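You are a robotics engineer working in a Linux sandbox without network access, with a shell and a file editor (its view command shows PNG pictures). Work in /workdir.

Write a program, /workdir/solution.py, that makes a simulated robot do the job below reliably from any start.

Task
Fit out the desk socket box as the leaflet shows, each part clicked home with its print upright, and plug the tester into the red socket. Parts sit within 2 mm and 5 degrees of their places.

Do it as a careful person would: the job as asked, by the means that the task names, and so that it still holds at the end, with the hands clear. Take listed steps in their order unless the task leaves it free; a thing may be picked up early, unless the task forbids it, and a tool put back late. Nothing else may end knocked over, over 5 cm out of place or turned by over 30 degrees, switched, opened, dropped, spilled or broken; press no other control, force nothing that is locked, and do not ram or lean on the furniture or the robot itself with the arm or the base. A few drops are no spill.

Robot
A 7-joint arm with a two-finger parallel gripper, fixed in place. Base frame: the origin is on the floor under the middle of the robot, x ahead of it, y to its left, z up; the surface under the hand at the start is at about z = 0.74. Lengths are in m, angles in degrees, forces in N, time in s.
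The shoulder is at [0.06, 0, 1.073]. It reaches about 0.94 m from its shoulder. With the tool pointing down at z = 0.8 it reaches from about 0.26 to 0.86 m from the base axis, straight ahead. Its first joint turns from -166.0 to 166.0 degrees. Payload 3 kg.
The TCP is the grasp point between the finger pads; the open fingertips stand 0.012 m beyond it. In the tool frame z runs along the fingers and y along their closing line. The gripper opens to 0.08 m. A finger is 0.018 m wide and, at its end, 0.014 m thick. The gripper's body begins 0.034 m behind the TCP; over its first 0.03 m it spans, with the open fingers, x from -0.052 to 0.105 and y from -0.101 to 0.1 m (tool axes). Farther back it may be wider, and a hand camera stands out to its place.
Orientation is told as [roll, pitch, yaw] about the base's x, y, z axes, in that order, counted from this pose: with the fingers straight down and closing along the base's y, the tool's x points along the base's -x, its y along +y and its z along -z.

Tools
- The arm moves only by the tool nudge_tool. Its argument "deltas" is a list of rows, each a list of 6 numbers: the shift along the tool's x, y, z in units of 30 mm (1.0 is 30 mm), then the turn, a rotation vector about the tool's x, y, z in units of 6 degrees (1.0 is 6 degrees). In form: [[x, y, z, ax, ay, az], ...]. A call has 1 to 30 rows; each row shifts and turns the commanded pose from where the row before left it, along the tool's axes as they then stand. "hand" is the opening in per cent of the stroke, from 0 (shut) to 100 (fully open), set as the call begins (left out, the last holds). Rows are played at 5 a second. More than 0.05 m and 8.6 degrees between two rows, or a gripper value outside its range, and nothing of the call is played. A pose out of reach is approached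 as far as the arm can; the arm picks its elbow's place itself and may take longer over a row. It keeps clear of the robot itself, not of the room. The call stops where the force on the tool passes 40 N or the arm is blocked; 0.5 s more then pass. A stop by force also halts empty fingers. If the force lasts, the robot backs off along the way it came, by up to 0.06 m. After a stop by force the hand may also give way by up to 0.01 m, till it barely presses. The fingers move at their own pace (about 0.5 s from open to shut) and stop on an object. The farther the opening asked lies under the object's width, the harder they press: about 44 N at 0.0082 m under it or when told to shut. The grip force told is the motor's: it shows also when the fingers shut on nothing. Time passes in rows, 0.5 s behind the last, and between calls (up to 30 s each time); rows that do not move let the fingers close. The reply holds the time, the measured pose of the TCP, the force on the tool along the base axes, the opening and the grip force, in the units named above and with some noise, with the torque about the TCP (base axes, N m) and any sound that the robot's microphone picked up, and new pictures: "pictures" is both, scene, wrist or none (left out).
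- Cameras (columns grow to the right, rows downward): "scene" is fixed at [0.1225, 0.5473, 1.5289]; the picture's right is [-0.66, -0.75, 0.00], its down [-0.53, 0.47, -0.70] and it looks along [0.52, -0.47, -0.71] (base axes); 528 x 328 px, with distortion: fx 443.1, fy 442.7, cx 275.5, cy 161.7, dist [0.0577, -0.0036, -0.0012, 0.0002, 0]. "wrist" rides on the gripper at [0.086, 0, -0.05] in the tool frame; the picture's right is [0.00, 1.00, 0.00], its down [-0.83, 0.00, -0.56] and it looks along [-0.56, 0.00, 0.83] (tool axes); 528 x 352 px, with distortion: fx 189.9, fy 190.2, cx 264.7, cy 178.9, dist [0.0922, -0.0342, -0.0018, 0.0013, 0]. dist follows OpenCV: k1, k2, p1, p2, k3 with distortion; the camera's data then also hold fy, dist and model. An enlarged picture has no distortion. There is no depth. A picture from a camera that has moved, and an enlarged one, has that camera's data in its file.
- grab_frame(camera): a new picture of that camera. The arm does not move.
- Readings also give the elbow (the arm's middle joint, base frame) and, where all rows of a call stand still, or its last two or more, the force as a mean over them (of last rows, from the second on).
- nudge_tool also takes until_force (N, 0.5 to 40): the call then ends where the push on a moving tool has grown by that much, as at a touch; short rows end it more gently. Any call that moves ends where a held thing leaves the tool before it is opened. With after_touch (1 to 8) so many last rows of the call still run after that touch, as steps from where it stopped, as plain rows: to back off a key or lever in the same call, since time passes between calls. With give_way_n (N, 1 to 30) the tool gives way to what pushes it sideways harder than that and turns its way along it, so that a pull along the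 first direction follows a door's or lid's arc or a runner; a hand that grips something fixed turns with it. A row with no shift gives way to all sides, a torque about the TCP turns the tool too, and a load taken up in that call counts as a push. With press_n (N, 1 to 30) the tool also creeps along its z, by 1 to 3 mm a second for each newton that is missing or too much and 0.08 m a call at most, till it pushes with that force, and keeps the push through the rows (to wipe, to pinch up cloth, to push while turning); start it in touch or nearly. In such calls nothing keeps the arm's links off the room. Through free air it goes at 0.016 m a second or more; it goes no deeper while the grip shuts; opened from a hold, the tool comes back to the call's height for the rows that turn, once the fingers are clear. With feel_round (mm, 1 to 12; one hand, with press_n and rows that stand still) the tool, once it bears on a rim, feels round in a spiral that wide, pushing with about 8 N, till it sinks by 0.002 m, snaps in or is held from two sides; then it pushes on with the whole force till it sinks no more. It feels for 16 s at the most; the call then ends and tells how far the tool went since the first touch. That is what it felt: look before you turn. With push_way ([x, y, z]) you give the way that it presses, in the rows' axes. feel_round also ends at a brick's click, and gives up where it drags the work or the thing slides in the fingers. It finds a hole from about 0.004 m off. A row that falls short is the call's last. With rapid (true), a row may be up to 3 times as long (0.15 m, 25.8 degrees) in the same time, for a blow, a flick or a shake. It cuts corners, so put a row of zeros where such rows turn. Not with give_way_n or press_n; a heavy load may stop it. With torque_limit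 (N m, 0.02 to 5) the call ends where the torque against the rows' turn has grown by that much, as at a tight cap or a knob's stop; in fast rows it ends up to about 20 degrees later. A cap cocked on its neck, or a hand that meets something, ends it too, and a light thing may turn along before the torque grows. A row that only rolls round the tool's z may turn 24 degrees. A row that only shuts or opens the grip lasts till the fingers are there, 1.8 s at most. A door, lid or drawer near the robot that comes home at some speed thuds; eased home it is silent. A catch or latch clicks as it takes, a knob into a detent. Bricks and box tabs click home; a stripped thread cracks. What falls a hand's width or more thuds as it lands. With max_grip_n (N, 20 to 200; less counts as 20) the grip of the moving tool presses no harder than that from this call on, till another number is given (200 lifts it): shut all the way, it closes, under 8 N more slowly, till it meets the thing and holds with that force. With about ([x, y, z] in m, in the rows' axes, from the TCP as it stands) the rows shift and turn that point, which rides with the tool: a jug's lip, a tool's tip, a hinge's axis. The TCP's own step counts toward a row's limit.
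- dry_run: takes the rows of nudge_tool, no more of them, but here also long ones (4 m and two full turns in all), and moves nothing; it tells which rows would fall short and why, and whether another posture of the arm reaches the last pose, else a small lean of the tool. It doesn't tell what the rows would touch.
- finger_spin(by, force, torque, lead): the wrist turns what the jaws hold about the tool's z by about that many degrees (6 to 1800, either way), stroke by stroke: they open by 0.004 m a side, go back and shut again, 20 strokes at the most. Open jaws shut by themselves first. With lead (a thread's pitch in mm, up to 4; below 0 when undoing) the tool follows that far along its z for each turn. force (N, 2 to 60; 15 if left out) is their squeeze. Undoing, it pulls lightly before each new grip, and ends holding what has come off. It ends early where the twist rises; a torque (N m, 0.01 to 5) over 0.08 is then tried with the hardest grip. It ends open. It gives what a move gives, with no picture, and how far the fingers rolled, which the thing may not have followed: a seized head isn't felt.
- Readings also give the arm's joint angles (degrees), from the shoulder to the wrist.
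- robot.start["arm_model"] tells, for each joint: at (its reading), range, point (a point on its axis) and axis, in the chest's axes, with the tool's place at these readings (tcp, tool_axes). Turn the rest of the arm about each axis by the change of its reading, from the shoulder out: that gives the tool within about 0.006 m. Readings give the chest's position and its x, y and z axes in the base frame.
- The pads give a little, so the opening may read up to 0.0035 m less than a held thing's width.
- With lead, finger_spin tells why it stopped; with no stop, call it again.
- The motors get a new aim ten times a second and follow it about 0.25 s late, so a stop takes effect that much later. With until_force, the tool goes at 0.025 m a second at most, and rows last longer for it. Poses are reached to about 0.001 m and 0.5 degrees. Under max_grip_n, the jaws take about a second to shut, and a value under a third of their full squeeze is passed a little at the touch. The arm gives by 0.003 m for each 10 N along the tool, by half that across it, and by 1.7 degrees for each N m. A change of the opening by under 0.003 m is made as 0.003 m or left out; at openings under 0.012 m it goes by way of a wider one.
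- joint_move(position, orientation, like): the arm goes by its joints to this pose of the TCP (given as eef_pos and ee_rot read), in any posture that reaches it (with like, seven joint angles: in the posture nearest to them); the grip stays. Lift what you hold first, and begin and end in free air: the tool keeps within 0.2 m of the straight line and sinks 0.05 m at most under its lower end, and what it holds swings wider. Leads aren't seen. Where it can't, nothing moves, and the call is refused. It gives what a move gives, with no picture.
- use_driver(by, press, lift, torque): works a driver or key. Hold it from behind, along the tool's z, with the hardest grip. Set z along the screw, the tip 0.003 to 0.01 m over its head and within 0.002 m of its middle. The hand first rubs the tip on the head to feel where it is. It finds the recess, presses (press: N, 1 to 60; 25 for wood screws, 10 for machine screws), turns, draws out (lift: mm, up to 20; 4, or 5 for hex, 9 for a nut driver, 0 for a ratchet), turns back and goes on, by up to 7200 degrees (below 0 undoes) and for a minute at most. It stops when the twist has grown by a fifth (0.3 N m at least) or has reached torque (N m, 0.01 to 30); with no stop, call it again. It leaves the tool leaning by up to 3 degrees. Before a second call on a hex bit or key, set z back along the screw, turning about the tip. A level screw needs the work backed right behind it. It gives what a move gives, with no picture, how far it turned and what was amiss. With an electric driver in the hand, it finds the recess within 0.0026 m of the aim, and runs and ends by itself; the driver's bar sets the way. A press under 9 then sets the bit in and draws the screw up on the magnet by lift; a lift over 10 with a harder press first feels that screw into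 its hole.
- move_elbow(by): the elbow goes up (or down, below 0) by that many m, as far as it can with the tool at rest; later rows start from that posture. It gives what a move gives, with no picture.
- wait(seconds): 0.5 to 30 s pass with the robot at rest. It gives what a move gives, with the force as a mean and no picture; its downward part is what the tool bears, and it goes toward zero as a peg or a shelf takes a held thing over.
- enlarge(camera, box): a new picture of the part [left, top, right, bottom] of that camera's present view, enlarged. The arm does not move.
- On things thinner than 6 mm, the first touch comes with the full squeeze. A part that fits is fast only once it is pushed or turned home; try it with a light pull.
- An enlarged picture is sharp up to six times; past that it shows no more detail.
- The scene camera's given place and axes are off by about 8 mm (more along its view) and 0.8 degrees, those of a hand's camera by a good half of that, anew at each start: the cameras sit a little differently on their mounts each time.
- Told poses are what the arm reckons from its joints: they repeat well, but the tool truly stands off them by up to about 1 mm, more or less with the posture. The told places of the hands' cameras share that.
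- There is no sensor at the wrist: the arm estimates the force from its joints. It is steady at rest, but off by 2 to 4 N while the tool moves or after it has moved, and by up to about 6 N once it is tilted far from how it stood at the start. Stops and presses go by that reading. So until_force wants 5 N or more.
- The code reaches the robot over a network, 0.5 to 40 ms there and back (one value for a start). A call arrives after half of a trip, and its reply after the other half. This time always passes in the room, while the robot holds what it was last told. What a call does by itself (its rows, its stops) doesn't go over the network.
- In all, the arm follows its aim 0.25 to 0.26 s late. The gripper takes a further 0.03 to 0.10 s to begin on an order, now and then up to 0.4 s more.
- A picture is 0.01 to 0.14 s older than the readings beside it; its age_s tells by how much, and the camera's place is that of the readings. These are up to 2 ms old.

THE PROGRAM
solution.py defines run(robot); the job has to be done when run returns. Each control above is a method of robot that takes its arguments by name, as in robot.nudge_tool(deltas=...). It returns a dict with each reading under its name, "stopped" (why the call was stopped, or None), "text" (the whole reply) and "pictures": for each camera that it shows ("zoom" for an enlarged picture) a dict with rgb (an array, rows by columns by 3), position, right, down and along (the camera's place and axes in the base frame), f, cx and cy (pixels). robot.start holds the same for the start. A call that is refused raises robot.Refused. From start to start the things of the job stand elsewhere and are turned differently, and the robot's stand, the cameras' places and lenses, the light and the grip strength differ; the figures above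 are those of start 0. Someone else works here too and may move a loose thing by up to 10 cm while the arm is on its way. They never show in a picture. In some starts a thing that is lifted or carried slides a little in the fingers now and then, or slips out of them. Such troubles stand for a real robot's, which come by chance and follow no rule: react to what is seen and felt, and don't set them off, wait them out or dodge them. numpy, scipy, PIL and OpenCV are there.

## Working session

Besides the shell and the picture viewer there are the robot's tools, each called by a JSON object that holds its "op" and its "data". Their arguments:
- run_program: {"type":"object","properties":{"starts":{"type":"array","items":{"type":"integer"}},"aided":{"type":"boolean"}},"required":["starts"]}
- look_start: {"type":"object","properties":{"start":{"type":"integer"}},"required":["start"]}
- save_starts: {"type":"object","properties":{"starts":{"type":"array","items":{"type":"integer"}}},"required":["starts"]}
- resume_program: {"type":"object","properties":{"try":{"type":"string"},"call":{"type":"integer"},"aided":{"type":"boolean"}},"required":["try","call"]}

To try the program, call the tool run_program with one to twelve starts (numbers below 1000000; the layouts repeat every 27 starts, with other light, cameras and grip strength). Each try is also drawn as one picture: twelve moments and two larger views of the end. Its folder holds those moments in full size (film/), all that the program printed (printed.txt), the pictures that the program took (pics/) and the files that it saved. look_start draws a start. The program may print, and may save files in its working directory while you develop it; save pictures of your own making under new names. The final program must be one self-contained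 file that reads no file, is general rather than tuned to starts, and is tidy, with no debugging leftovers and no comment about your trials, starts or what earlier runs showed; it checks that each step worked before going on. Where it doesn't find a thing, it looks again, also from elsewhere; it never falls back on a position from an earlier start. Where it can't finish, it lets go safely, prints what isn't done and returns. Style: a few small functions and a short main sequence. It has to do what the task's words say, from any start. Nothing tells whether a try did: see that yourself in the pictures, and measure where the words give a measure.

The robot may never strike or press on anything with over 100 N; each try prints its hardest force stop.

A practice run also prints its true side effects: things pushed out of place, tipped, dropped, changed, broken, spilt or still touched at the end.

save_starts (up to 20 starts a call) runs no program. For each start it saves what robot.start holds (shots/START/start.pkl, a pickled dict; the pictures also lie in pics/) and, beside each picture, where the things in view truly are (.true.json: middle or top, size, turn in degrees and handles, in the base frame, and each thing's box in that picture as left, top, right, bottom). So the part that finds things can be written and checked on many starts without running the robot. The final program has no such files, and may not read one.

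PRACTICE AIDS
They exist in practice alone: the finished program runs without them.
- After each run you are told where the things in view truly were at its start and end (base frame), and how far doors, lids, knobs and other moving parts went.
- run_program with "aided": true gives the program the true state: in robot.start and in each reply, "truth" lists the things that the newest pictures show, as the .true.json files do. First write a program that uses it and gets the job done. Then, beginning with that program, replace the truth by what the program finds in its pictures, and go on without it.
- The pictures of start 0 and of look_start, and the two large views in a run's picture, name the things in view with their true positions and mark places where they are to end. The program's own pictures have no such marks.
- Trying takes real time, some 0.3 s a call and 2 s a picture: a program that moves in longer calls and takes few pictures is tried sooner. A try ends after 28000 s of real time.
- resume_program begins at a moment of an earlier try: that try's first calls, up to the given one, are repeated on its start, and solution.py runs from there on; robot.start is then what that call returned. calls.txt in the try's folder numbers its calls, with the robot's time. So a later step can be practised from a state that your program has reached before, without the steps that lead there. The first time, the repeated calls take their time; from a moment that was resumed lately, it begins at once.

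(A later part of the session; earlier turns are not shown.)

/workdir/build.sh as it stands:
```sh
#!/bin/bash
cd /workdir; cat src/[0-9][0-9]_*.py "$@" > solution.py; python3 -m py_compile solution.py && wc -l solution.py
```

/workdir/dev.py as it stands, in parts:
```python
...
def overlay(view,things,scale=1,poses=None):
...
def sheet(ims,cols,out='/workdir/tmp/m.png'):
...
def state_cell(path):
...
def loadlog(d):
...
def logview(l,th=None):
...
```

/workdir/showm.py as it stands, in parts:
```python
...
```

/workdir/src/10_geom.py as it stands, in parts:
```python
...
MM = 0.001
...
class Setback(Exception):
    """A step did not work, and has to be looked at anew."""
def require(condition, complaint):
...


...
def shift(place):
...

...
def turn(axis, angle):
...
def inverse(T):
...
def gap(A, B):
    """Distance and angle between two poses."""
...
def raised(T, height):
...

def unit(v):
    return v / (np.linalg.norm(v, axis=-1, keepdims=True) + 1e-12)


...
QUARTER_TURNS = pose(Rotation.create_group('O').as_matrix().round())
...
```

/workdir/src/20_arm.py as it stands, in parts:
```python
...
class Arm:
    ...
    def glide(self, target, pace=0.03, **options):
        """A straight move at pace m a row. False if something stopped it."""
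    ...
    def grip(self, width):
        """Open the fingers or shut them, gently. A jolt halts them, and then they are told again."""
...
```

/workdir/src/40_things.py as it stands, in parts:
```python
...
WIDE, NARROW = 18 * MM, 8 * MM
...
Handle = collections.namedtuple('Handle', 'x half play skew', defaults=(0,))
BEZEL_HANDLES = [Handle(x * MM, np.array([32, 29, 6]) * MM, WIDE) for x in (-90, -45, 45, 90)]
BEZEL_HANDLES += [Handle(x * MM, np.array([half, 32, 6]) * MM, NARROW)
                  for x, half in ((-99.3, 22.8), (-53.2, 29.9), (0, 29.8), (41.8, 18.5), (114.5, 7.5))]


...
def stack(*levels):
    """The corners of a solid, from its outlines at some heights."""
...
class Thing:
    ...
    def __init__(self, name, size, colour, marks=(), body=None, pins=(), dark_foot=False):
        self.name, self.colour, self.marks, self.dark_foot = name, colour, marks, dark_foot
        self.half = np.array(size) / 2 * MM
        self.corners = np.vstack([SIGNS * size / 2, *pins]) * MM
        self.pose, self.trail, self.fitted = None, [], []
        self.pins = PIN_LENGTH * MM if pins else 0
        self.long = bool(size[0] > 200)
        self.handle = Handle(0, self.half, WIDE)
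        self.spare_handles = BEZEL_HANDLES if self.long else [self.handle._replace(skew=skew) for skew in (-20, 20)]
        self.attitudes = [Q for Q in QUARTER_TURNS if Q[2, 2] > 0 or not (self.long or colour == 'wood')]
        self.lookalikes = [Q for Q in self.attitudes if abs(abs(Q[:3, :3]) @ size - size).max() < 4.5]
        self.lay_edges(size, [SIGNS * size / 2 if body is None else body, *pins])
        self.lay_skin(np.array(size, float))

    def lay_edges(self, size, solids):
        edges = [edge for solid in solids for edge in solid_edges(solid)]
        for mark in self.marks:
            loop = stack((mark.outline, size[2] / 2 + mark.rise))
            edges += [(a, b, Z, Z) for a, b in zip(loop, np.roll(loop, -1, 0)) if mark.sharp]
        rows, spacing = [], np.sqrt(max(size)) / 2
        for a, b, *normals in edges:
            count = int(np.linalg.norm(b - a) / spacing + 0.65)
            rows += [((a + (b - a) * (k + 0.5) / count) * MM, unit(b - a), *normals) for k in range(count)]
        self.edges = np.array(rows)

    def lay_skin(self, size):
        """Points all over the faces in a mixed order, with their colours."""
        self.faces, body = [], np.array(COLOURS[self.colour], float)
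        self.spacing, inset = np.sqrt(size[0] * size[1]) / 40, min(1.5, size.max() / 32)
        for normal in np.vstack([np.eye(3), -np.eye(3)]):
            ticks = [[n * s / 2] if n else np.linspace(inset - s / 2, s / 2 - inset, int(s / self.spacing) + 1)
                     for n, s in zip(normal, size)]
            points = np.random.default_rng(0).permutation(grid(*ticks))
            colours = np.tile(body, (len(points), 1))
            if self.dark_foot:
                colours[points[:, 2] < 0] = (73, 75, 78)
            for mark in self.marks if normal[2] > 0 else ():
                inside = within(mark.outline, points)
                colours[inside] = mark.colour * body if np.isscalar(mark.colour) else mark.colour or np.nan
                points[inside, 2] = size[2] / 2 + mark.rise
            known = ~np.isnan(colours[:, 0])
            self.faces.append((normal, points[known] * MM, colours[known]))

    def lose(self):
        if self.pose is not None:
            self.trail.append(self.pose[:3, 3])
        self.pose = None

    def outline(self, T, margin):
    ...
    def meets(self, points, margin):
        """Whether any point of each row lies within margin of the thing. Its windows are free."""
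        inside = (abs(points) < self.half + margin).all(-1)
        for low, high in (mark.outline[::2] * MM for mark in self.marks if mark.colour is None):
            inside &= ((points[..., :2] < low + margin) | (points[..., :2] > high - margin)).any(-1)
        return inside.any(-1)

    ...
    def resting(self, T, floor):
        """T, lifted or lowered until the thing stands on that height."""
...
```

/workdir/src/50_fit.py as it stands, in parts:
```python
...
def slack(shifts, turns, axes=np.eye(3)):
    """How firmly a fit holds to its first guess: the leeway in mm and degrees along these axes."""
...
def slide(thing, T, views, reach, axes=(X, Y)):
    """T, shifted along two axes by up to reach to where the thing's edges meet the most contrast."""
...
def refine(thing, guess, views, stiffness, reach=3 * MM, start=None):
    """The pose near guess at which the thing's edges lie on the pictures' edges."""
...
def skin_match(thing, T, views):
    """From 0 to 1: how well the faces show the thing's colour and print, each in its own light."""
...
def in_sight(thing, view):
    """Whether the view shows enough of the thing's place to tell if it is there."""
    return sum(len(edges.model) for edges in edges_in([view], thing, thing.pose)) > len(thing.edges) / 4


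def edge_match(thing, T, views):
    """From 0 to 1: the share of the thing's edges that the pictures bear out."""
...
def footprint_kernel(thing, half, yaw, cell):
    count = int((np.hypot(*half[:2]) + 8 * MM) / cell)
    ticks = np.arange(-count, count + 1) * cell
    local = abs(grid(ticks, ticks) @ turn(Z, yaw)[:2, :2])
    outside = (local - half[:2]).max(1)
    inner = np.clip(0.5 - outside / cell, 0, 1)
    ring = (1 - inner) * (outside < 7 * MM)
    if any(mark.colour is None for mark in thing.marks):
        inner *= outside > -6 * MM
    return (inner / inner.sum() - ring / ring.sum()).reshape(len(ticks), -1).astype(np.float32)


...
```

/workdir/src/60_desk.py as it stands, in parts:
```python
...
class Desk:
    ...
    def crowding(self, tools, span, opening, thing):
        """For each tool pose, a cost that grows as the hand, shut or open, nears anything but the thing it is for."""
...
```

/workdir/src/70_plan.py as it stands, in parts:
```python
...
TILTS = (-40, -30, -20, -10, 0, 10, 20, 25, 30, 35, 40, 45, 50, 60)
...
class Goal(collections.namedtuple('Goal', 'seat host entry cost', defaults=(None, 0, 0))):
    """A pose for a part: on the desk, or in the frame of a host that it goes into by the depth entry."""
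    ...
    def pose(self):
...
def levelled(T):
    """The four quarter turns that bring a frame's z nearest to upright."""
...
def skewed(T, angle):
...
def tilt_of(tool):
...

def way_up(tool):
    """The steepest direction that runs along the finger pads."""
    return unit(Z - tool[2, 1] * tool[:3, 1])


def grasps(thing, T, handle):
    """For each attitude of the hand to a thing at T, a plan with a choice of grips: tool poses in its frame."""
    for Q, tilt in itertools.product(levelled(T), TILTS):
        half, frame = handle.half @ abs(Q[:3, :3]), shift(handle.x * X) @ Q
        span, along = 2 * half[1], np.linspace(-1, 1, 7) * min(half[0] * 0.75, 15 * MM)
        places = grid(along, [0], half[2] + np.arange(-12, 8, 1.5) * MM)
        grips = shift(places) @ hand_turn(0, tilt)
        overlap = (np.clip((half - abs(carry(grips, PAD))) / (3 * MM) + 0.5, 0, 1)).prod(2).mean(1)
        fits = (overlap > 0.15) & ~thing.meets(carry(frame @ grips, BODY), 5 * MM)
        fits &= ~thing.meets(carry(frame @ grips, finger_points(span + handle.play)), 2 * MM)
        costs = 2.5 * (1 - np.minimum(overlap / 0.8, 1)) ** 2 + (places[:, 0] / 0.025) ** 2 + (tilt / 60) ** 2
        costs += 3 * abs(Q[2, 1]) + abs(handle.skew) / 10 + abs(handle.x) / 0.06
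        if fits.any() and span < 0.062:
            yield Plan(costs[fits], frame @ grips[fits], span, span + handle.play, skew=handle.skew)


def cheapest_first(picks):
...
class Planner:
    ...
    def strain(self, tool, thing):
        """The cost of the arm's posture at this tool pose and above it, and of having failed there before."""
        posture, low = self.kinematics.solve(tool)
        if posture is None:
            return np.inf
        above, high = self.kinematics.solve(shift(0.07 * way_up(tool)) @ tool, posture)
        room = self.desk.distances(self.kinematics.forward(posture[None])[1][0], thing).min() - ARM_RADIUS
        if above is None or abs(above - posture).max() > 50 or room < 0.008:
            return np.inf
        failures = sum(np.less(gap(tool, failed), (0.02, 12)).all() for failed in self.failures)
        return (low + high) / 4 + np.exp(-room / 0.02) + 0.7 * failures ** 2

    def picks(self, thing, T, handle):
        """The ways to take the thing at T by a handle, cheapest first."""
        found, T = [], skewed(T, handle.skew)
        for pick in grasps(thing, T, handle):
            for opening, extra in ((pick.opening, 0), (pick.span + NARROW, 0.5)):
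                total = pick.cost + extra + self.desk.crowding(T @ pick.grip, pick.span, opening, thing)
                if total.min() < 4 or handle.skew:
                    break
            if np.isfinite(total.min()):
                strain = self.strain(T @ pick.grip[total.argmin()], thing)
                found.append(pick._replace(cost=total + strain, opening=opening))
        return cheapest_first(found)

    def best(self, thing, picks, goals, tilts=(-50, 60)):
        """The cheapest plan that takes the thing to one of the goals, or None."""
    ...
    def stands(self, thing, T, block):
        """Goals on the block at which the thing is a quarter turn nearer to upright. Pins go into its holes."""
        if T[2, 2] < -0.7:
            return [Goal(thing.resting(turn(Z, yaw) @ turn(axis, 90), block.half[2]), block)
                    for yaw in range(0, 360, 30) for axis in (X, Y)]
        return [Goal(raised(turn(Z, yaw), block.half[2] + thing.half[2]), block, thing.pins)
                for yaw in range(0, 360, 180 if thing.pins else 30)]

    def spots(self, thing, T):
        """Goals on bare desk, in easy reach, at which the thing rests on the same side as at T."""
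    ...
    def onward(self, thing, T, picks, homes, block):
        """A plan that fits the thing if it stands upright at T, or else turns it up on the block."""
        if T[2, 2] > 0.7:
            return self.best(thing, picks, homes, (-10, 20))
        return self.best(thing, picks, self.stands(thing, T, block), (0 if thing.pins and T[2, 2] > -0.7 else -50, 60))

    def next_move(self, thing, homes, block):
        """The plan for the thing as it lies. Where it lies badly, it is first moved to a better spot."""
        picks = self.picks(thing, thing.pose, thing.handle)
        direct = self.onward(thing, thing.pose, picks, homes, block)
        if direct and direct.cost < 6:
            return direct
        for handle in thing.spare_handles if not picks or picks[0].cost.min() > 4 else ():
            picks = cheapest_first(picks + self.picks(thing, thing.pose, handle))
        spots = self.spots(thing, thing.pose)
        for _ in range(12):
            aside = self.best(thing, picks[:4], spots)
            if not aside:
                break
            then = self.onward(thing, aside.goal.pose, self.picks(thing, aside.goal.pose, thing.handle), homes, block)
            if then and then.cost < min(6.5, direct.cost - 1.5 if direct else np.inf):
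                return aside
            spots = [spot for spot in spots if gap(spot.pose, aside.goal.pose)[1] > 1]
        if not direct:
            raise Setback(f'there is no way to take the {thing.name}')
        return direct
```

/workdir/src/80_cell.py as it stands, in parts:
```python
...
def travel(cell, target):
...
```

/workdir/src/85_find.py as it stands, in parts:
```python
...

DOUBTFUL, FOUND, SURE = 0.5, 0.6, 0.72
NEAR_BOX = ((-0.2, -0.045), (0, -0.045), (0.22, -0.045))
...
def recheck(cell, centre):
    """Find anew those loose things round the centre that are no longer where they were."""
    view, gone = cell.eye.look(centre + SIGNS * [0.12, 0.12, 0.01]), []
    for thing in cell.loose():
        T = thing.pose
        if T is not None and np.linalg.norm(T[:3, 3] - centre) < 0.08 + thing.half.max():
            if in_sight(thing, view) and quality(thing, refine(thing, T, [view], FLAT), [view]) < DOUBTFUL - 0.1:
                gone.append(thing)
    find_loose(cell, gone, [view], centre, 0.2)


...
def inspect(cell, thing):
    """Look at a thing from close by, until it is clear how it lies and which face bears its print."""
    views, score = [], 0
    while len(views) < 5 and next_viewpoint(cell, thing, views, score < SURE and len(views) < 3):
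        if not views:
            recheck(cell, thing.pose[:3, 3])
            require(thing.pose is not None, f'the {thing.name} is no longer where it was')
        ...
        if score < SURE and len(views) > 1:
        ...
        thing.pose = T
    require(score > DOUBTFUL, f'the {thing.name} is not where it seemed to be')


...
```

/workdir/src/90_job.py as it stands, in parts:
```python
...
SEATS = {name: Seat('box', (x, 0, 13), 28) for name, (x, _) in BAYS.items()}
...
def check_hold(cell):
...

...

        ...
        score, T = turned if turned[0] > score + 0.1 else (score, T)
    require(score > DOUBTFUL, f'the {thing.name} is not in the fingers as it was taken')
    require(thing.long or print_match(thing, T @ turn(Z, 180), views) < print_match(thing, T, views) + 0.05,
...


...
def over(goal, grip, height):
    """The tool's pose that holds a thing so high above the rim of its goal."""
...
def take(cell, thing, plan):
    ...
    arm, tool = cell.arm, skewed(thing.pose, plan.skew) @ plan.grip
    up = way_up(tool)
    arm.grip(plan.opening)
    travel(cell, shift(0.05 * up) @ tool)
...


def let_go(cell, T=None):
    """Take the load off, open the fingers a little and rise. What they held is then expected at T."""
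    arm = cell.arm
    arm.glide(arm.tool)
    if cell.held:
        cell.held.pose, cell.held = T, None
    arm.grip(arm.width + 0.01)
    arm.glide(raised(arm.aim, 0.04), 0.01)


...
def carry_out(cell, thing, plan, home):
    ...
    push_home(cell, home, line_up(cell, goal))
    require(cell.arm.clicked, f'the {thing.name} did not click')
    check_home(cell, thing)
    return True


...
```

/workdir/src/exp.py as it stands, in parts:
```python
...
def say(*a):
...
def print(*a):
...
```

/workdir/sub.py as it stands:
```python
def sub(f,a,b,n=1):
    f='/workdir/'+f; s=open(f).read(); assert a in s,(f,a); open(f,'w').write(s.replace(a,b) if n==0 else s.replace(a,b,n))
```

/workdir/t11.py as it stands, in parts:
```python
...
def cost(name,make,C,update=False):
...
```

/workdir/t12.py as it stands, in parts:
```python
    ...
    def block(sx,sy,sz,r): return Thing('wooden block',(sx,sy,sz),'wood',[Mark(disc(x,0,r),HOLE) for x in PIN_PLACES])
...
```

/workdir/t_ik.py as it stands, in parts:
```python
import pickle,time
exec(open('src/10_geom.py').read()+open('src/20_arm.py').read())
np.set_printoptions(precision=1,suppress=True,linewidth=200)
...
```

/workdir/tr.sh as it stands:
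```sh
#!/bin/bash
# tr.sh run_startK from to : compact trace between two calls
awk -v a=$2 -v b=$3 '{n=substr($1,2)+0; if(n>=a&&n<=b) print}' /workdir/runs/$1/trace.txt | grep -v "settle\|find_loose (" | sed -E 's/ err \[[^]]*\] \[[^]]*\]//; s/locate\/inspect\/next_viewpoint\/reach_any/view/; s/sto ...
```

```bash
cd /workdir; ./tr.sh 022_start33 449 520 150 | grep -E "grip|limit|PRINT|push_home/sink|check_hold "; grep -E "^\[[0-9]+\] check_hold (yellow|tester).*q0.5" runs/0{19,21}_start*/trace.txt | cut -c6-150 | head -12
```

```text
[452] plan tester cost 1.4 grip [0. 14. 4.5] span 38 skew 0 tilts -30 60 goal [0.566 0.577 0.784]
[456] take/grip/follow t605 [566.3 563. 819.9] F [0.4 2.2 -0.5] w56.1/0 
[466] take/grip/follow t619 [316.6 497.1 771.2] F [1.6 0.3 -0.8] w38.0/35 
[471] check_hold tester: d[-0.4 1.3 0.8] tilt 2.1/0 yaw -179.3/-180.0 z 0.804 grip [0.2 14.8 4.9] q0.66
[478] set_down/let_go/grip/follow t639 [565.4 561.3 789.7] F [0.2 3.8 -0.3] w47.9/0 
[483] plan tester cost 0.0 grip [0. 0. 13.5] span 34 skew 0 tilts -0 0 goal [0.255 0.666 0.813]
[486] take/grip/follow t648 [255.6 665.7 857.4] F [6.3 2.8 -0.3] w52.1/0 
[494] take/grip/follow t660 [565.8 576. 798.1] F [3.2 1.5 -1.6] w33.7/35 
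[499] check_hold tester: d[0.3 0.8 1.3] tilt 1.0/2 yaw 0.7/0.0 z 0.834 grip [-0.8 -0.9 12.8] q0.75
[507] push_home/sink/follow t684 [255.1 665. 825.5] F [2.5 -11.7 21.1] w33.3/35 snap 
[509] push_home/let_go/grip/follow t687 [255. 664.9 825.5] F [4.7 1.2 -1.4] w43.6/0 
[512] PRINT All parts are home, and the tester is plugged in.
019_start11/trace.txt:[275] check_hold yellow: d[0.6 0.6 1.] tilt 90.1/90 yaw -55.4/101.0 z 0.758 grip [13.6 0.8 13.1] q0.53 (0.2s)
019_start11/trace.txt:[510] check_hold tester: d[0.3 1.6 0.4] tilt 90.1/90 yaw 119.7/120.0 z 0.769 grip [-1.1 13.9 5.3] q0.54 (0.2s)
019_start9/trace.txt:[457] check_hold tester: d[-0.7 1.4 0.2] tilt 89.8/88 yaw -60.0/-60.0 z 0.769 grip [1.6 13.6 -0.7] q0.54 (0.2s)
021_start27/trace.txt:[386] check_hold yellow: d[-0.7 0.2 0.4] tilt 0.2/0 yaw -90.2/-91.0 z 0.792 grip [13.7 0.1 8.9] q0.54 (0.1s)
021_start28/trace.txt:[391] check_hold yellow: d[-0.6 -0. -1.] tilt 1.9/0 yaw -89.7/-90.0 z 0.791 grip [9.7 0.6 9.9] q0.54 (0.1s)
021_start31/trace.txt:[302] check_hold yellow: d[0.9 -1.3 0.2] tilt 0.6/1 yaw -14.7/-15.0 z 0.791 grip [11. 1. 8.9] q0.57 (0.1s)
021_start32/trace.txt:[302] check_hold yellow: d[-0.5 0.4 0.3] tilt 0.4/1 yaw -75.0/-75.0 z 0.792 grip [10. 0.1 7.7] q0.57 (0.1s)
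021_start41/trace.txt:[287] check_hold yellow: d[-0.1 0.1 0.5] tilt 0.1/0 yaw -44.9/-45.0 z 0.793 grip [10.8 -0.6 7.7] q0.58 (0.1s)
021_start45/trace.txt:[264] check_hold yellow: d[0.6 -0.6 -0.3] tilt 0.2/0 yaw -45.8/-46.0 z 0.793 grip [11.9 0.6 8.7] q0.55 (0.1s)
```

```bash
cd /workdir; cat > t25.py <<'EOF'
# show check_hold pictures by call number: t25.py "[(run,call)]"
from dev import *
import sys
ims=[]
for run,call in eval(sys.argv[1]):
    L=loadlog(run); k=[i for i,l in enumerate(L) if l['call']==call][0]; l=L[k]; th,v=logview(l); t=th[l['held']]
    g=[x['grip'] for x in L[k+1:k+2]][0]; T=l['tool']@inverse(g) if L[k+1]['held'] else t.pose
    axes=l['tool'][:3,:3]; T=refine(t,slide(t,T,[v],8*MM,axes.T[::2]),[v],slack([5,0.5,5],[0.5,1,0.5],axes)); t.pose=T
    print(run,call,'edge %.2f skin %.2f'%(edge_match(t,T,[v]),skin_match(t,T,[v])))
    ims.append(cv2.resize(overlay(v,[t]),None,fx=0.7,fy=0.7,interpolation=cv2.INTER_AREA))
sheet(ims,3)
EOF
python3 t25.py "[('019_start11',275),('019_start11',510),('019_start9',457),('021_start27',386),('021_start28',391),('021_start45',264)]"
```

```text
Traceback (most recent call last):
  File "/workdir/t25.py", line 6, in <module>
    L=loadlog(run); k=[i for i,l in enumerate(L) if l['call']==call][0]; l=L[k]; th,v=logview(l); t=th[l['held']]
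                                                                                                    ~~^^^^^^^^^^^
KeyError: 'yellow jack'
```

View /workdir/tmp/m.png

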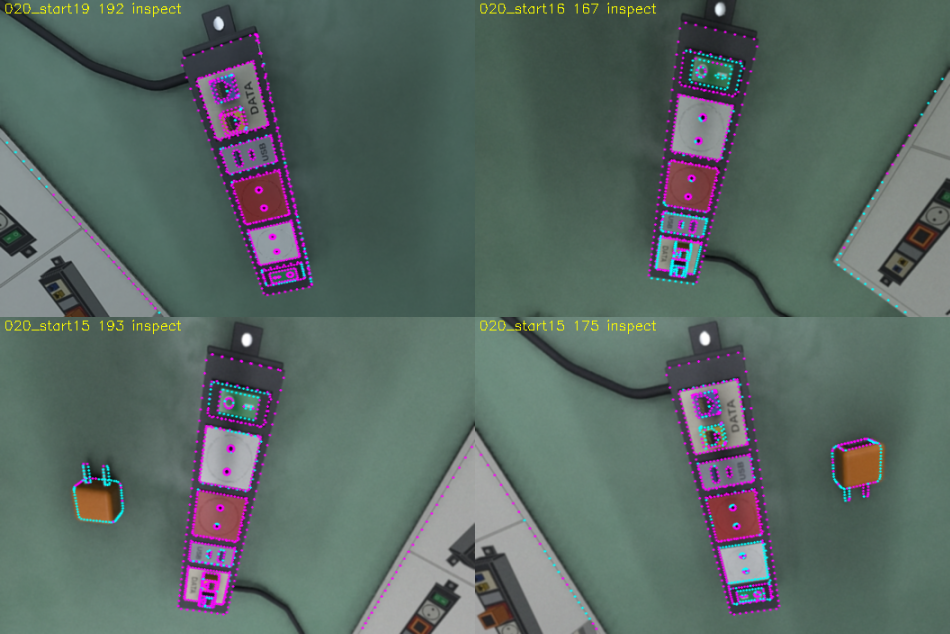

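```bash
cd /workdir; sed -i "s/t=th\[l\['held'\]\]/t=[x for x in th.values() if x.name==l['held']][0]/" t25.py; python3 t25.py "[('019_start11',275),('019_start11',510),('019_start9',457),('021_start27',386),('021_start28',391),('021_start45',264)]"
```

```text
019_start11 275 edge 0.81 skin 0.67
019_start11 510 edge 0.88 skin 0.59
019_start9 457 edge 0.86 skin 0.41
021_start27 386 edge 0.93 skin 0.33
021_start28 391 edge 0.91 skin 0.32
021_start45 264 edge 0.91 skin 0.34
```

View /workdir/tmp/m.png

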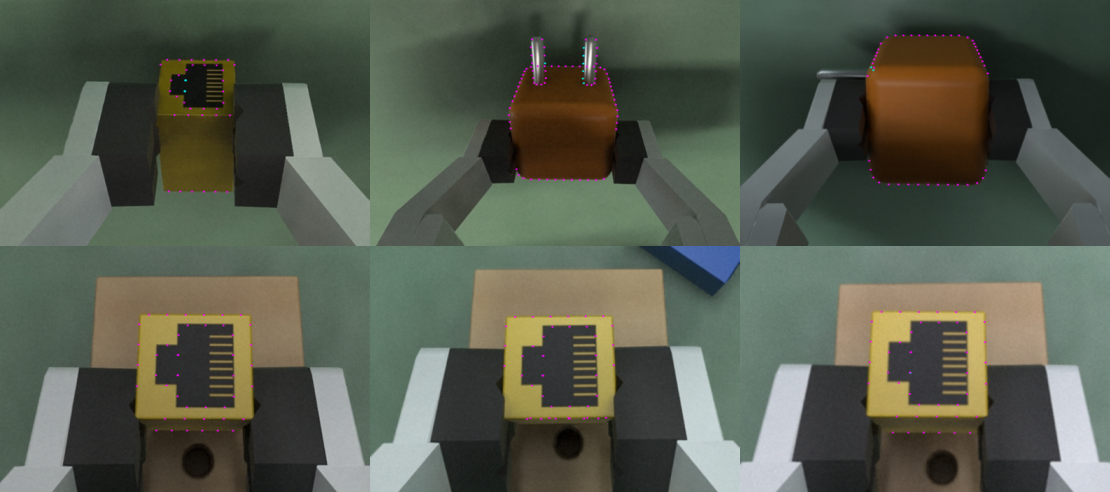

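```bash
cd /workdir; python3 - <<'EOF'
from sub import sub
sub('src/85_find.py', "DOUBTFUL, FOUND, SURE = 0.5, 0.6, 0.72", "POOR, DOUBTFUL, FOUND, SURE = 0.4, 0.5, 0.6, 0.72")
sub('src/85_find.py', "< DOUBTFUL - 0.1:", "< POOR:")
sub('src/85_find.py', "require(score > DOUBTFUL, f'the {thing.name} is not where it seemed to be')", "require(score > FOUND, f'the {thing.name} is not where it seemed to be')")
sub('src/90_job.py', "require(score > DOUBTFUL, f'the {thing.name} is not in the fingers as it was taken')", "require(score > POOR, f'the {thing.name} is not in the fingers as it was taken')")
EOF
cat > src/x3.py <<'EOF'
STOP = 'yellow'
_take = take
def take(cell, thing, plan):
    r = _take(cell, thing, plan)
    if not _T3:
        _T3.append(1)
        for n in (200, 100):
            x = cell.arm.robot.nudge_tool(deltas=[[0] * 6] * 3, hand=0, max_grip_n=n); say('PRINT grip', n, x['finger_force'], x['grip_width'])
    return r
_T3 = []
EOF
cp runs/021_start29/state_white.pkl resume.pkl; ./build.sh src/exp.py src/x3.py
```

```text
1784 solution.py
```

{"op": "resume_program", "data": {"try": "021_start29", "call": 400, "aided": true}}

```text
start 29: the program ran to its end; ended at 837 s after 91 calls; force stops 0; side effects: none; picture: runs/023_start29/film.png
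truly, at the start (base frame, m): white socket module middle [0.87, 0.31, 0.761], turned 172.0 degrees; red socket module middle [0.536, 0.191, 0.761], turned -126.0 degrees; switch module middle [0.507, 0.285, 0.751], turned -9.0 degrees; charger module middle [0.397, 0.267, 0.751], turned -25.0 degrees; data module middle [0.5, 0.061, 0.761], turned -145.0 degrees; yellow network jack middle [0.605, -0.131, 0.747], turned -127.0 degrees; blue network jack middle [0.716, -0.257, 0.747], turned 15.0 degrees; socket box bezel middle [0.758, 0.249, 0.746], turned -95.0 degrees; socket tester middle [0.789, -0.209, 0.757], turned 0.0 degrees
truly, at the end (base frame, m): white socket module middle [0.665, 0.098, 0.773], turned -90.0 degrees; red socket module middle [0.665, 0.045, 0.773], turned 90.0 degrees; switch module middle [0.665, 0.14, 0.774], turned -90.0 degrees; charger module middle [0.665, 0.003, 0.773], turned -90.0 degrees; data module middle [0.665, -0.038, 0.773], turned -90.0 degrees; yellow network jack middle [0.605, -0.131, 0.747], turned -127.0 degrees; blue network jack middle [0.716, -0.257, 0.747], turned 15.0 degrees; socket box bezel middle [0.758, 0.249, 0.746], turned -95.0 degrees; socket tester middle [0.789, -0.209, 0.757], turned 0.0 degrees; leaflet middle [1.01, 0.059, 0.873], turned -91.0 degrees
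```

```bash
cd /workdir; ./tr.sh 023_start29 399 520 150 | grep -E "PRINT|plan|hunt |tumbled|inspect [a-z]+:|find_loose|take/grip"
```

```text
[405] find_loose white: d[-1.1 -0.5 0.3] tilt 0.0/0 yaw 172.7/172.0 z 0.761
[408] inspect white: d[-0.2 -2.4 0.3] tilt 0.1/0 yaw -7.8/172.0 z 0.761 q0.93
[408] plan white socket cost 1.1 grip [0. 0. 18.] span 45 skew 0 tilts 30 30 goal [0.552 0.307 0.761]
[409] take/take/grip/follow t726 [869.4 246. 889.1] F [0.4 0.5 0.6] w63.0/0 
[418] take/take/grip/follow t739 [887.5 243.5 779.7] F [-0.8 -1.2 1.] w44.9/36 
[420] PRINT grip 200 36.0 0.0449
[421] PRINT grip 100 35.9 0.0449
[434] inspect white: d[0.3 -1.7 0.] tilt 0.1/0 yaw -150.1/30.0 z 0.761 q0.95
[434] plan white socket cost 0.7 grip [0. 0. 22.5] span 45 skew 0 tilts -0 0 goal [0.665 0.097 0.773]
[438] take/take/grip/follow t764 [665.2 97. 835.7] F [0.3 0.6 2.1] w63.0/0 
[448] take/take/grip/follow t776 [551.2 308.1 784.] F [-0.3 -0.5 2.5] w44.6/36 
[449] PRINT Setback: the white socket did not come up with the hand.
[459] hunt white: d[0.5 -2.2 -0.4] tilt 0.0/0 yaw -114.6/65.0 z 0.761
[462] inspect white: d[0.5 -2.6 -0.1] tilt 0.1/0 yaw -114.9/65.0 z 0.761 q0.88
[462] plan white socket cost 0.7 grip [0. 0. 22.5] span 45 skew 0 tilts 0 -0 goal [0.665 0.097 0.773]
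[466] take/take/grip/follow t804 [664.2 96.6 835.7] F [0.8 -0.4 1.1] w62.7/0 
[475] take/take/grip/follow t815 [547.8 317.6 783.7] F [0. -0.9 2.7] w44.6/36 
```

```bash
cd /workdir; grep -h "held thing left" runs/0{16,17,19,21}_start*/trace.txt | grep -v PRINT | sed -E 's/ err .*//; s/^\[[0-9]+\] //; s/ t[0-9]+//' | sed -E 's#(set_down/|push_home/)?line_up/##' | awk '{print $1, $2,$3,$4}' | sort | head -50; grep -c "^\[[0-9]*\] plan " runs/0{16,17,19,21}_start*/trace.txt | tr '\n' ' ' | sed 's#runs/##g; s#/trace.txt##g'; echo; grep -c "F .*held thing left" runs/0{16,17,19,21}_start*/trace.txt | tr '\n' ' '| sed 's#runs/##g; s#/trace.txt##g'
```

```text
move_on/take [183.7 560. 812.8]
move_on/take [642.9 -32.4 789.9]
push_home/sink/follow [665. 146.5 805.6]
recover/grip [665.5 103.9 866.8]
recover/travel/reach/swing [359.7 403.8 987.]
take/sink/follow [477. 402.9 788.]
take/sink/follow [641.6 388.7 805.4]
travel/reach/straight [170.8 570.9 800.9]
travel/reach/straight/follow [313.7 808.6 841.2]
travel/reach/straight/follow [573.9 -165. 910.3]
travel/reach/straight/follow [797.6 63.9 842.4]
travel/reach/straight/follow [870.7 308.1 898.8]
travel/reach/swing [205.5 654.3 858.6]
travel/reach/swing [225.5 564.7 880.6]
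travel/reach/swing [296.7 645.7 868.7]
travel/reach/swing [447.8 461.2 920.7]
travel/reach/swing [486.2 522. 849.4]
travel/reach/swing [499.5 391.9 846.4]
travel/reach/swing [501. -66. 876.]
travel/reach/swing [525.2 23.9 880.1]
travel/reach/swing [531.8 311. 854.3]
travel/reach/swing [540. 207. 884.3]
travel/reach/swing [551.2 -18.3 836.]
travel/reach/swing [574. 26.6 973.]
travel/reach/swing [580.3 326. 900.5]
travel/reach/swing [611.9 -61.1 859.]
travel/reach/swing [627.1 86.4 868.]
travel/reach/swing [665.5 104.1 866.8]
travel/reach/swing [689.8 -50.1 869.2]
travel/reach/swing [777.9 480.9 860.6]
travel/swing [494.3 192.5 908.]
016_start0:19 016_start2:19 016_start6:26 017_start1:8 017_start3:8 017_start4:25 017_start5:18 017_start7:31 017_start9:28 019_start10:16 019_start11:19 019_start12:20 019_start13:17 019_start3:17 019_start9:17 021_start27:21 021_start28:24 021_start29:8 021_start31:19 021_start32:17 021_start33:17 021_start34:18 021_start35:16 021_start41:17 021_start42:21 021_start44:19 021_start45:16 
016_start0:0 016_start2:1 016_start6:0 017_start1:4 017_start3:0 017_start4:4 017_start5:1 017_start7:2 017_start9:1 019_start10:0 019_start11:0 019_start12:2 019_start13:0 019_start3:1 019_start9:1 021_start27:4 021_start28:4 021_start29:1 021_start31:1 021_start32:0 021_start33:0 021_start34:0 021_start35:0 021_start41:0 021_start42:3 021_start44:1 021_start45:0 
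```

```bash
cd /workdir; grep -E "pic [0-9]+ (inspect|check_hold|check_place)|inspect bezel|==== fit bezel|DROP bezel" runs/020_start19/trace.txt | sed -n '/==== fit bezel/,$p' | head -20 | cut -c1-90 | tr '\n' ';'
```

```text
[748] ==== fit bezel;[751] pic 172 inspect;[751] inspect bezel: d[-1. 0.1 -0.7] tilt 0.1/0 yaw -56.4/-56.0 z 0.746 q0.92 (0.3s);[755] pic 173 check_place;[766] pic 174 check_hold;[778] pic 176 inspect;[778] inspect bezel: d[-1. 0. -0.7] tilt 0.1/0 yaw 120.1/120.0 z 0.746 q0.93 (0.3s);[781] pic 177 check_place;[786] pic 178 check_place;[796] PRINT DROP bezel box;[811] pic 183 inspect;[811] inspect bezel: d[-1.3 0.2 -0.8] tilt 0.0/180 yaw -42.5/-42.0 z 0.746 q0.93 (0.3s);[815] pic 184 check_place;[826] pic 185 check_hold;[838] pic 187 inspect;[838] inspect bezel: d[-1.4 -0.6 -0.9] tilt 0.0/180 yaw 120.4/120.0 z 0.746 q0.91 (0.3s);[841] pic 188 check_place;[847] pic 189 check_place;[858] pic 190 check_hold;[875] pic 192 inspect;
```

```bash
cd /workdir; python3 showm.py "[('020_start19',k) for k in (176,187,178,189)]" 2 1.1 raw
```

```text
(no output)
```

View /workdir/tmp/m.png

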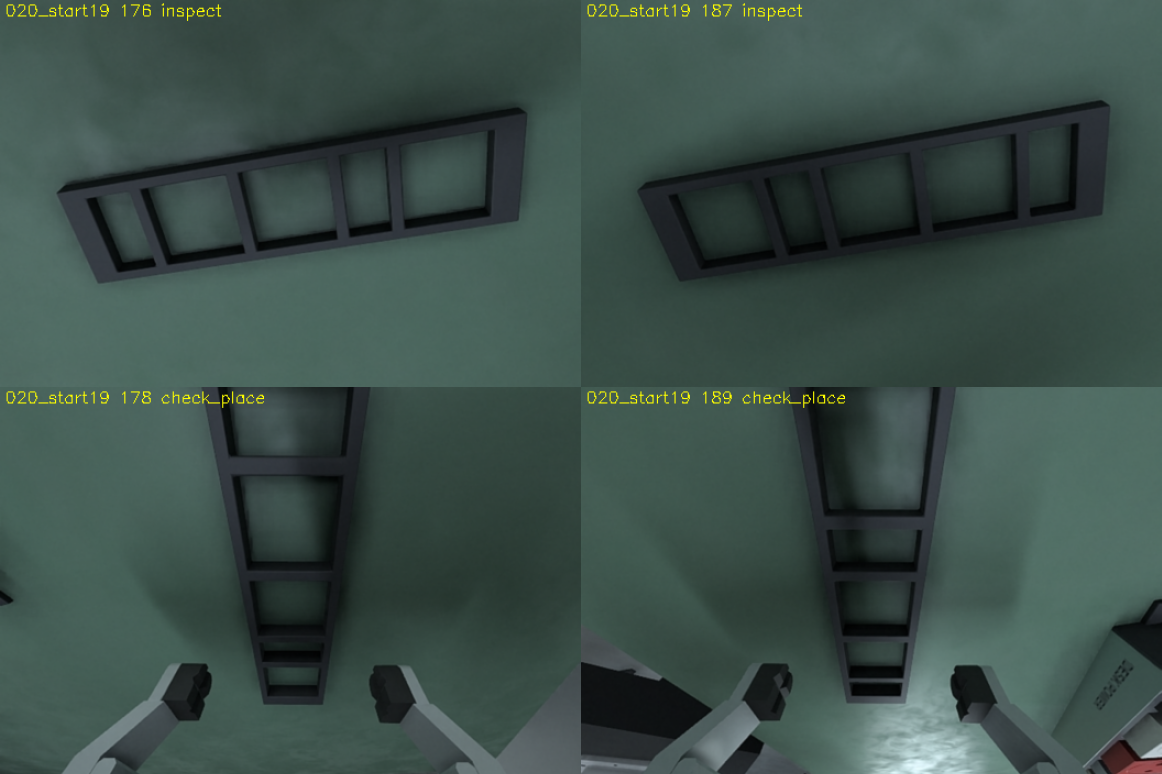

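```bash
cd /workdir; python3 - <<'EOF'
from sub import sub
f='src/40_things.py'
sub(f, '''BEZEL_HANDLES = [Handle(x * MM, np.array([32, 29, 6]) * MM, WIDE) for x in (-90, -45, 45, 90)]
BEZEL_HANDLES += [Handle(x * MM, np.array([half, 32, 6]) * MM, NARROW)
                  for x, half in ((-99.3, 22.8), (-53.2, 29.9), (0, 29.8), (41.8, 18.5), (114.5, 7.5))]
''', '''BEZEL_RAILS = [Handle(x * MM, np.array([32, 29, 6]) * MM, WIDE) for x in (-90, -45, 45, 90)]
BEZEL_BARS = [Handle(x * MM, np.array([half, 32, 6]) * MM, NARROW)
              for x, half in ((0, 29.8), (-99.3, 22.8), (-53.2, 29.9), (41.8, 18.5), (114.5, 7.5))]
''')
sub(f, '''        self.pose, self.trail, self.fitted = None, [], []
''', '''        self.pose, self.trail, self.fitted, self.misses = None, [], [], 0
''')
sub(f, '''        self.spare_handles = BEZEL_HANDLES if self.long else [self.handle._replace(skew=skew) for skew in (-20, 20)]
''', '''        skewed_handles = [self.handle._replace(skew=skew) for skew in (-20, 20)]
        self.spare_handles = BEZEL_RAILS + BEZEL_BARS if self.long else skewed_handles
''')
sub(f, '''        for mark in self.marks:
            loop = stack((mark.outline, size[2] / 2 + mark.rise))
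            edges += [(a, b, Z, Z) for a, b in zip(loop, np.roll(loop, -1, 0)) if mark.sharp]
''', '''        for side in (1, -1):
            for mark in self.marks_on(side):
                loop = stack((mark.outline, side * size[2] / 2 + mark.rise))
                edges += [(a, b, side * Z, side * Z) for a, b in zip(loop, np.roll(loop, -1, 0)) if mark.sharp]
''')
sub(f, '''    def lay_edges(self, size, solids):''', '''    def marks_on(self, side):
        """The marks of the top (1), of the bottom (-1) or of another face (0). Windows go right through."""
        return [mark for mark in self.marks if side > 0 or side < 0 and mark.colour is None]

    def lay_edges(self, size, solids):''')
sub(f, "for mark in self.marks if normal[2] > 0 else ():", "for mark in self.marks_on(normal[2]):")
sub(f, "(mark.outline[::2] * MM for mark in self.marks if mark.colour is None)", "(mark.outline[::2] * MM for mark in self.marks_on(-1))")
sub(f, '''    def lose(self):''', '''    def handles(self, T):
        """Where the thing is best taken at T. Only by its bars can the bezel be turned over."""
        return [self.handle, BEZEL_BARS[0]] if self.long and not upright(T) else [self.handle]

    def lose(self):''')
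sub('src/10_geom.py', '''def unit(v):''', '''def upright(T):
    return T[2, 2] > 0.7


def upside_down(T):
    return T[2, 2] < -0.7


def unit(v):''')
sub('src/50_fit.py', "> len(thing.edges) / 4", "> len(thing.edges) / (6 if thing.long else 4)")
sub('src/50_fit.py', "if any(mark.colour is None for mark in thing.marks):", "if thing.marks_on(-1):")
f='src/70_plan.py'
sub(f, '''def way_up(tool):
    """The steepest direction that runs along the finger pads."""
    return unit(Z - tool[2, 1] * tool[:3, 1])
''', '''def way_out(thing, tool):
    """How the fingers leave a thing: lengthwise from the bezel's windows, else as steeply as their pads allow."""
    return -tool[:3, 2] if thing and thing.long else unit(Z - tool[2, 1] * tool[:3, 1])
''')
sub(f, "shift(0.07 * way_up(tool)) @ tool", "shift(0.07 * way_out(thing, tool)) @ tool")
sub(f, '''    for Q, tilt in itertools.product(levelled(T), TILTS):
''', '''    faces = [Q for Q in QUARTER_TURNS if Q[2, 2] and (T @ Q)[2, 2] > -0.3] if thing.long else levelled(T)
    for Q, tilt in itertools.product(faces, TILTS):
''')
sub(f, '''    def picks(self, thing, T, handle):
        """The ways to take the thing at T by a handle, cheapest first."""
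        found, T = [], skewed(T, handle.skew)
        for pick in grasps(thing, T, handle):
            for opening, extra in ((pick.opening, 0), (pick.span + NARROW, 0.5)):
                total = pick.cost + extra + self.desk.crowding(T @ pick.grip, pick.span, opening, thing)
                if total.min() < 4 or handle.skew:
                    break
            if np.isfinite(total.min()):
                strain = self.strain(T @ pick.grip[total.argmin()], thing)
                found.append(pick._replace(cost=total + strain, opening=opening))
        return cheapest_first(found)
''', '''    def picks(self, thing, T, handles):
        """The ways to take the thing at T by these handles, cheapest first."""
        found = []
        for pick in (pick for handle in handles for pick in grasps(thing, T, handle)):
            tools = skewed(T, pick.skew) @ pick.grip
            for opening, extra in ((pick.opening, 0), (pick.span + NARROW, 0.5)):
                total = pick.cost + extra + self.desk.crowding(tools, pick.span, opening, thing)
                if total.min() < 4 or pick.skew or opening <= pick.span + NARROW:
                    break
            if np.isfinite(total.min()):
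                found.append(pick._replace(cost=total + self.strain(tools[total.argmin()], thing), opening=opening))
        return cheapest_first(found)
''')
sub(f, "        if T[2, 2] < -0.7:\n", "        if upside_down(T):\n")
sub(f, '''        """A plan that fits the thing if it stands upright at T, or else turns it up on the block."""
        if T[2, 2] > 0.7:
            return self.best(thing, picks, homes, (-10, 20))
        return self.best(thing, picks, self.stands(thing, T, block), (0 if thing.pins and T[2, 2] > -0.7 else -50, 60))
''', '''        """A plan that fits the thing if it is upright at T, or else turns it up: the bezel on the desk."""
        if upright(T):
            return self.best(thing, picks, homes, (-10, 20))
        if thing.long:
            return self.best(thing, picks, self.spots(thing, shift(T[:3, 3]) @ turn(X, 90 * upside_down(T))))
        return self.best(thing, picks, self.stands(thing, T, block), (0 if thing.pins and not upside_down(T) else -50, 60))
''')
sub(f, "picks = self.picks(thing, thing.pose, thing.handle)", "picks = self.picks(thing, thing.pose, thing.handles(thing.pose))")
sub(f, '''        for handle in thing.spare_handles if not picks or picks[0].cost.min() > 4 else ():
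            picks = cheapest_first(picks + self.picks(thing, thing.pose, handle))
''', '''        if not picks or picks[0].cost.min() > 4:
            picks = cheapest_first(picks + self.picks(thing, thing.pose, thing.spare_handles))
''')
sub(f, '''            then = self.onward(thing, aside.goal.pose, self.picks(thing, aside.goal.pose, thing.handle), homes, block)
''', '''            T = aside.goal.pose
            then = self.onward(thing, T, self.picks(thing, T, thing.handles(T)), homes, block)
''')
sub(f, "if gap(spot.pose, aside.goal.pose)[1] > 1]", "if gap(spot.pose, T)[1] > 1]")
f='src/90_job.py'
sub(f, "    up = way_up(tool)\n", "    up = way_out(thing, tool)\n")
sub(f, '''    arm = cell.arm
    arm.glide(arm.tool)
    if cell.held:
        cell.held.pose, cell.held = T, None
    arm.grip(arm.width + 0.01)
    arm.glide(raised(arm.aim, 0.04), 0.01)
''', '''    arm, up = cell.arm, way_out(cell.held, cell.arm.tool)
    arm.glide(arm.tool)
    if cell.held:
        cell.held.pose, cell.held = T, None
    arm.grip(arm.width + 0.01)
    arm.glide(shift(0.04 * up) @ arm.aim, 0.01)
''')
sub(f, '''    require(cell.arm.clicked, f'the {thing.name} did not click')
''', '''    if not cell.arm.clicked:
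        thing.misses += 1
        if thing.long and thing.misses % 2 == 0:
            # The bezel looks alike from both sides, but clicks only face up.
            thing.pose = thing.pose @ turn(X, 180)
        raise Setback(f'the {thing.name} did not click')
''')
EOF
cat > t26.py <<'EOF'
# bezel chains from flipped-on-box / leaning states: t26.py runs
from t7 import *
import multiprocessing as mp
def chain(c,name):
    th=c.things; thing=th[name]; seat=SEATS[name]; host=th[seat.host]; out=''
    homes=[Goal(shift(np.array(seat.place)*MM),host,seat.entry*MM)]
    for k in range(7):
        t0=time.time()
        try: p=c.planner.next_move(thing,homes,th['block'])
        except Setback: return out+' NOWAY'
        A,B=thing.pose@p.grip,p.goal.pose@p.grip
        out+=f" {'H' if p.goal.host is host else 'D'}{p.goal.pose[2,2]:.0f}:{p.cost:.1f}({tilt_of(A):.0f},{tilt_of(B):.0f}){(p.grip[:3,3]*1000).round()}{p.span*1000:.0f} {time.time()-t0:.0f}s;"; thing.pose=p.goal.pose
        if p.goal.host is host: return out
    return out+' LOOP'
def one(d):
    c=state_cell(f'runs/{d}/state_bezel.pkl'); b=c.things['bezel']; box=c.things['box'].pose; out=[]
    b.pose=box@shift([0,0,0.026])@turn(X,180); out.append(f'{d} flip '+chain(c,'bezel'))
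    for s in (-1,1):
        b.pose=b.resting(box@shift([0.01,s*0.0445,0])@turn(X,-s*52),c.desk.height); out.append(f'{d} lean{s} '+chain(c,'bezel'))
    return '\n'.join(out)
if __name__=='__main__':
    for r in mp.Pool(2).imap(one,sys.argv[1:]): print(r,flush=True)
EOF
export OMP_NUM_THREADS=1 OPENBLAS_NUM_THREADS=1; timeout 550 python3 t26.py 021_start27 021_start33
```

```text
021_start27 flip  D-1:2.1(-0,0)[  0.   0. -10.]58 3s; D0:3.6(-30,60)[  0.  10. -12.]60 1s; D1:3.4(60,-30)[ 0. 10. 12.]60 2s; H1:1.5(0,-0)[ 0.  0. 10.]58 1s;
021_start27 lean-1  D1:3.2(-22,30)[ 0.  0. 12.]60 2s; H1:1.5(0,-0)[ 0.  0. 10.]58 1s;
021_start27 lean1  D1:2.9(-27,25)[ 0.  0. 10.]60 2s; H1:1.5(0,0)[ 0.  0. 10.]58 1s;
021_start33 flip  D-1:2.6(-0,0)[  0.   0. -10.]58 3s; D0:4.0(-30,60)[  0.  10. -12.]60 1s; D1:4.0(60,-30)[ 0. 10. 12.]60 2s; H1:1.5(0,-0)[ 0.  0. 10.]58 1s;
021_start33 lean-1  D1:3.2(32,-20)[ 0.  0. 10.]60 2s; H1:1.5(0,-0)[ 0.  0. 10.]58 1s;
021_start33 lean1  D1:4.7(-12,40)[ 0.  0. 12.]60 2s; H1:1.5(0,-0)[ 0.  0. 10.]58 1s;
```

```bash
cd /workdir; cat > src/x5.py <<'EOF'
_line_up, _DROPPED = line_up, []
def line_up(cell, goal):
    arm = cell.arm
    if cell.held.long and goal.host and not _DROPPED:
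        _DROPPED.append(1)
        travel(cell, shift(goal.pose[:3, :3] @ OFFSET) @ over(goal, cell.grip, 0.035))
        say('PRINT DROP bezel'); arm.grip(0.08); arm.glide(raised(arm.aim, 0.02))
        raise Setback('dropped')
    return _line_up(cell, goal)
OFFSET = [0.01, -0.028, 0]
EOF
grep -h "==== fit bezel" runs/021_start{34,35,45,33}/trace.txt; cp runs/021_start34/state_bezel.pkl resume.pkl; ./build.sh src/exp.py src/x5.py
```

```text
[425] ==== fit bezel
[407] ==== fit bezel
[361] ==== fit bezel
[419] ==== fit bezel
1811 solution.py
```

{"op": "resume_program", "data": {"try": "021_start34", "call": 407, "aided": true}}

```text
start 34: the program ran to its end; ended at 1196 s after 411 calls; force stops 1, the hardest at 40 N; side effects: none; picture: runs/024_start34/film.png
truly, at the start (base frame, m): white socket module middle [0.427, 0.415, 0.761], turned 55.0 degrees; red socket module middle [0.664, 0.32, 0.761], turned 29.0 degrees; switch module middle [0.562, 0.267, 0.751], turned -179.0 degrees; charger module middle [0.728, 0.418, 0.751], turned -165.0 degrees; data module middle [0.678, -0.36, 0.761], turned -32.0 degrees; yellow network jack middle [0.643, -0.116, 0.747], turned -176.0 degrees; blue network jack middle [0.818, 0.01, 0.747], turned -115.0 degrees; socket box bezel middle [0.752, 0.22, 0.746], turned -86.0 degrees; socket tester middle [0.528, 0.093, 0.757], turned 154.0 degrees
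truly, at the end (base frame, m): white socket module middle [0.665, 0.148, 0.773], turned 90.0 degrees; red socket module middle [0.665, 0.095, 0.773], turned -90.0 degrees; switch module middle [0.665, 0.19, 0.774], turned -90.0 degrees; charger module middle [0.665, 0.053, 0.773], turned -90.0 degrees; data module middle [0.665, 0.012, 0.773], turned -90.0 degrees; yellow network jack middle [0.668, 0.023, 0.791], turned -90.0 degrees; blue network jack middle [0.573, -0.206, 0.773], turned -79.0 degrees; socket box bezel middle [0.665, 0.095, 0.786], turned -90.0 degrees; socket tester middle [0.612, -0.216, 0.764], turned 89.0 degrees
(has 0, gufunc core with signature (n?,k),(k,m?)->(n?,m?) requires 1)
```

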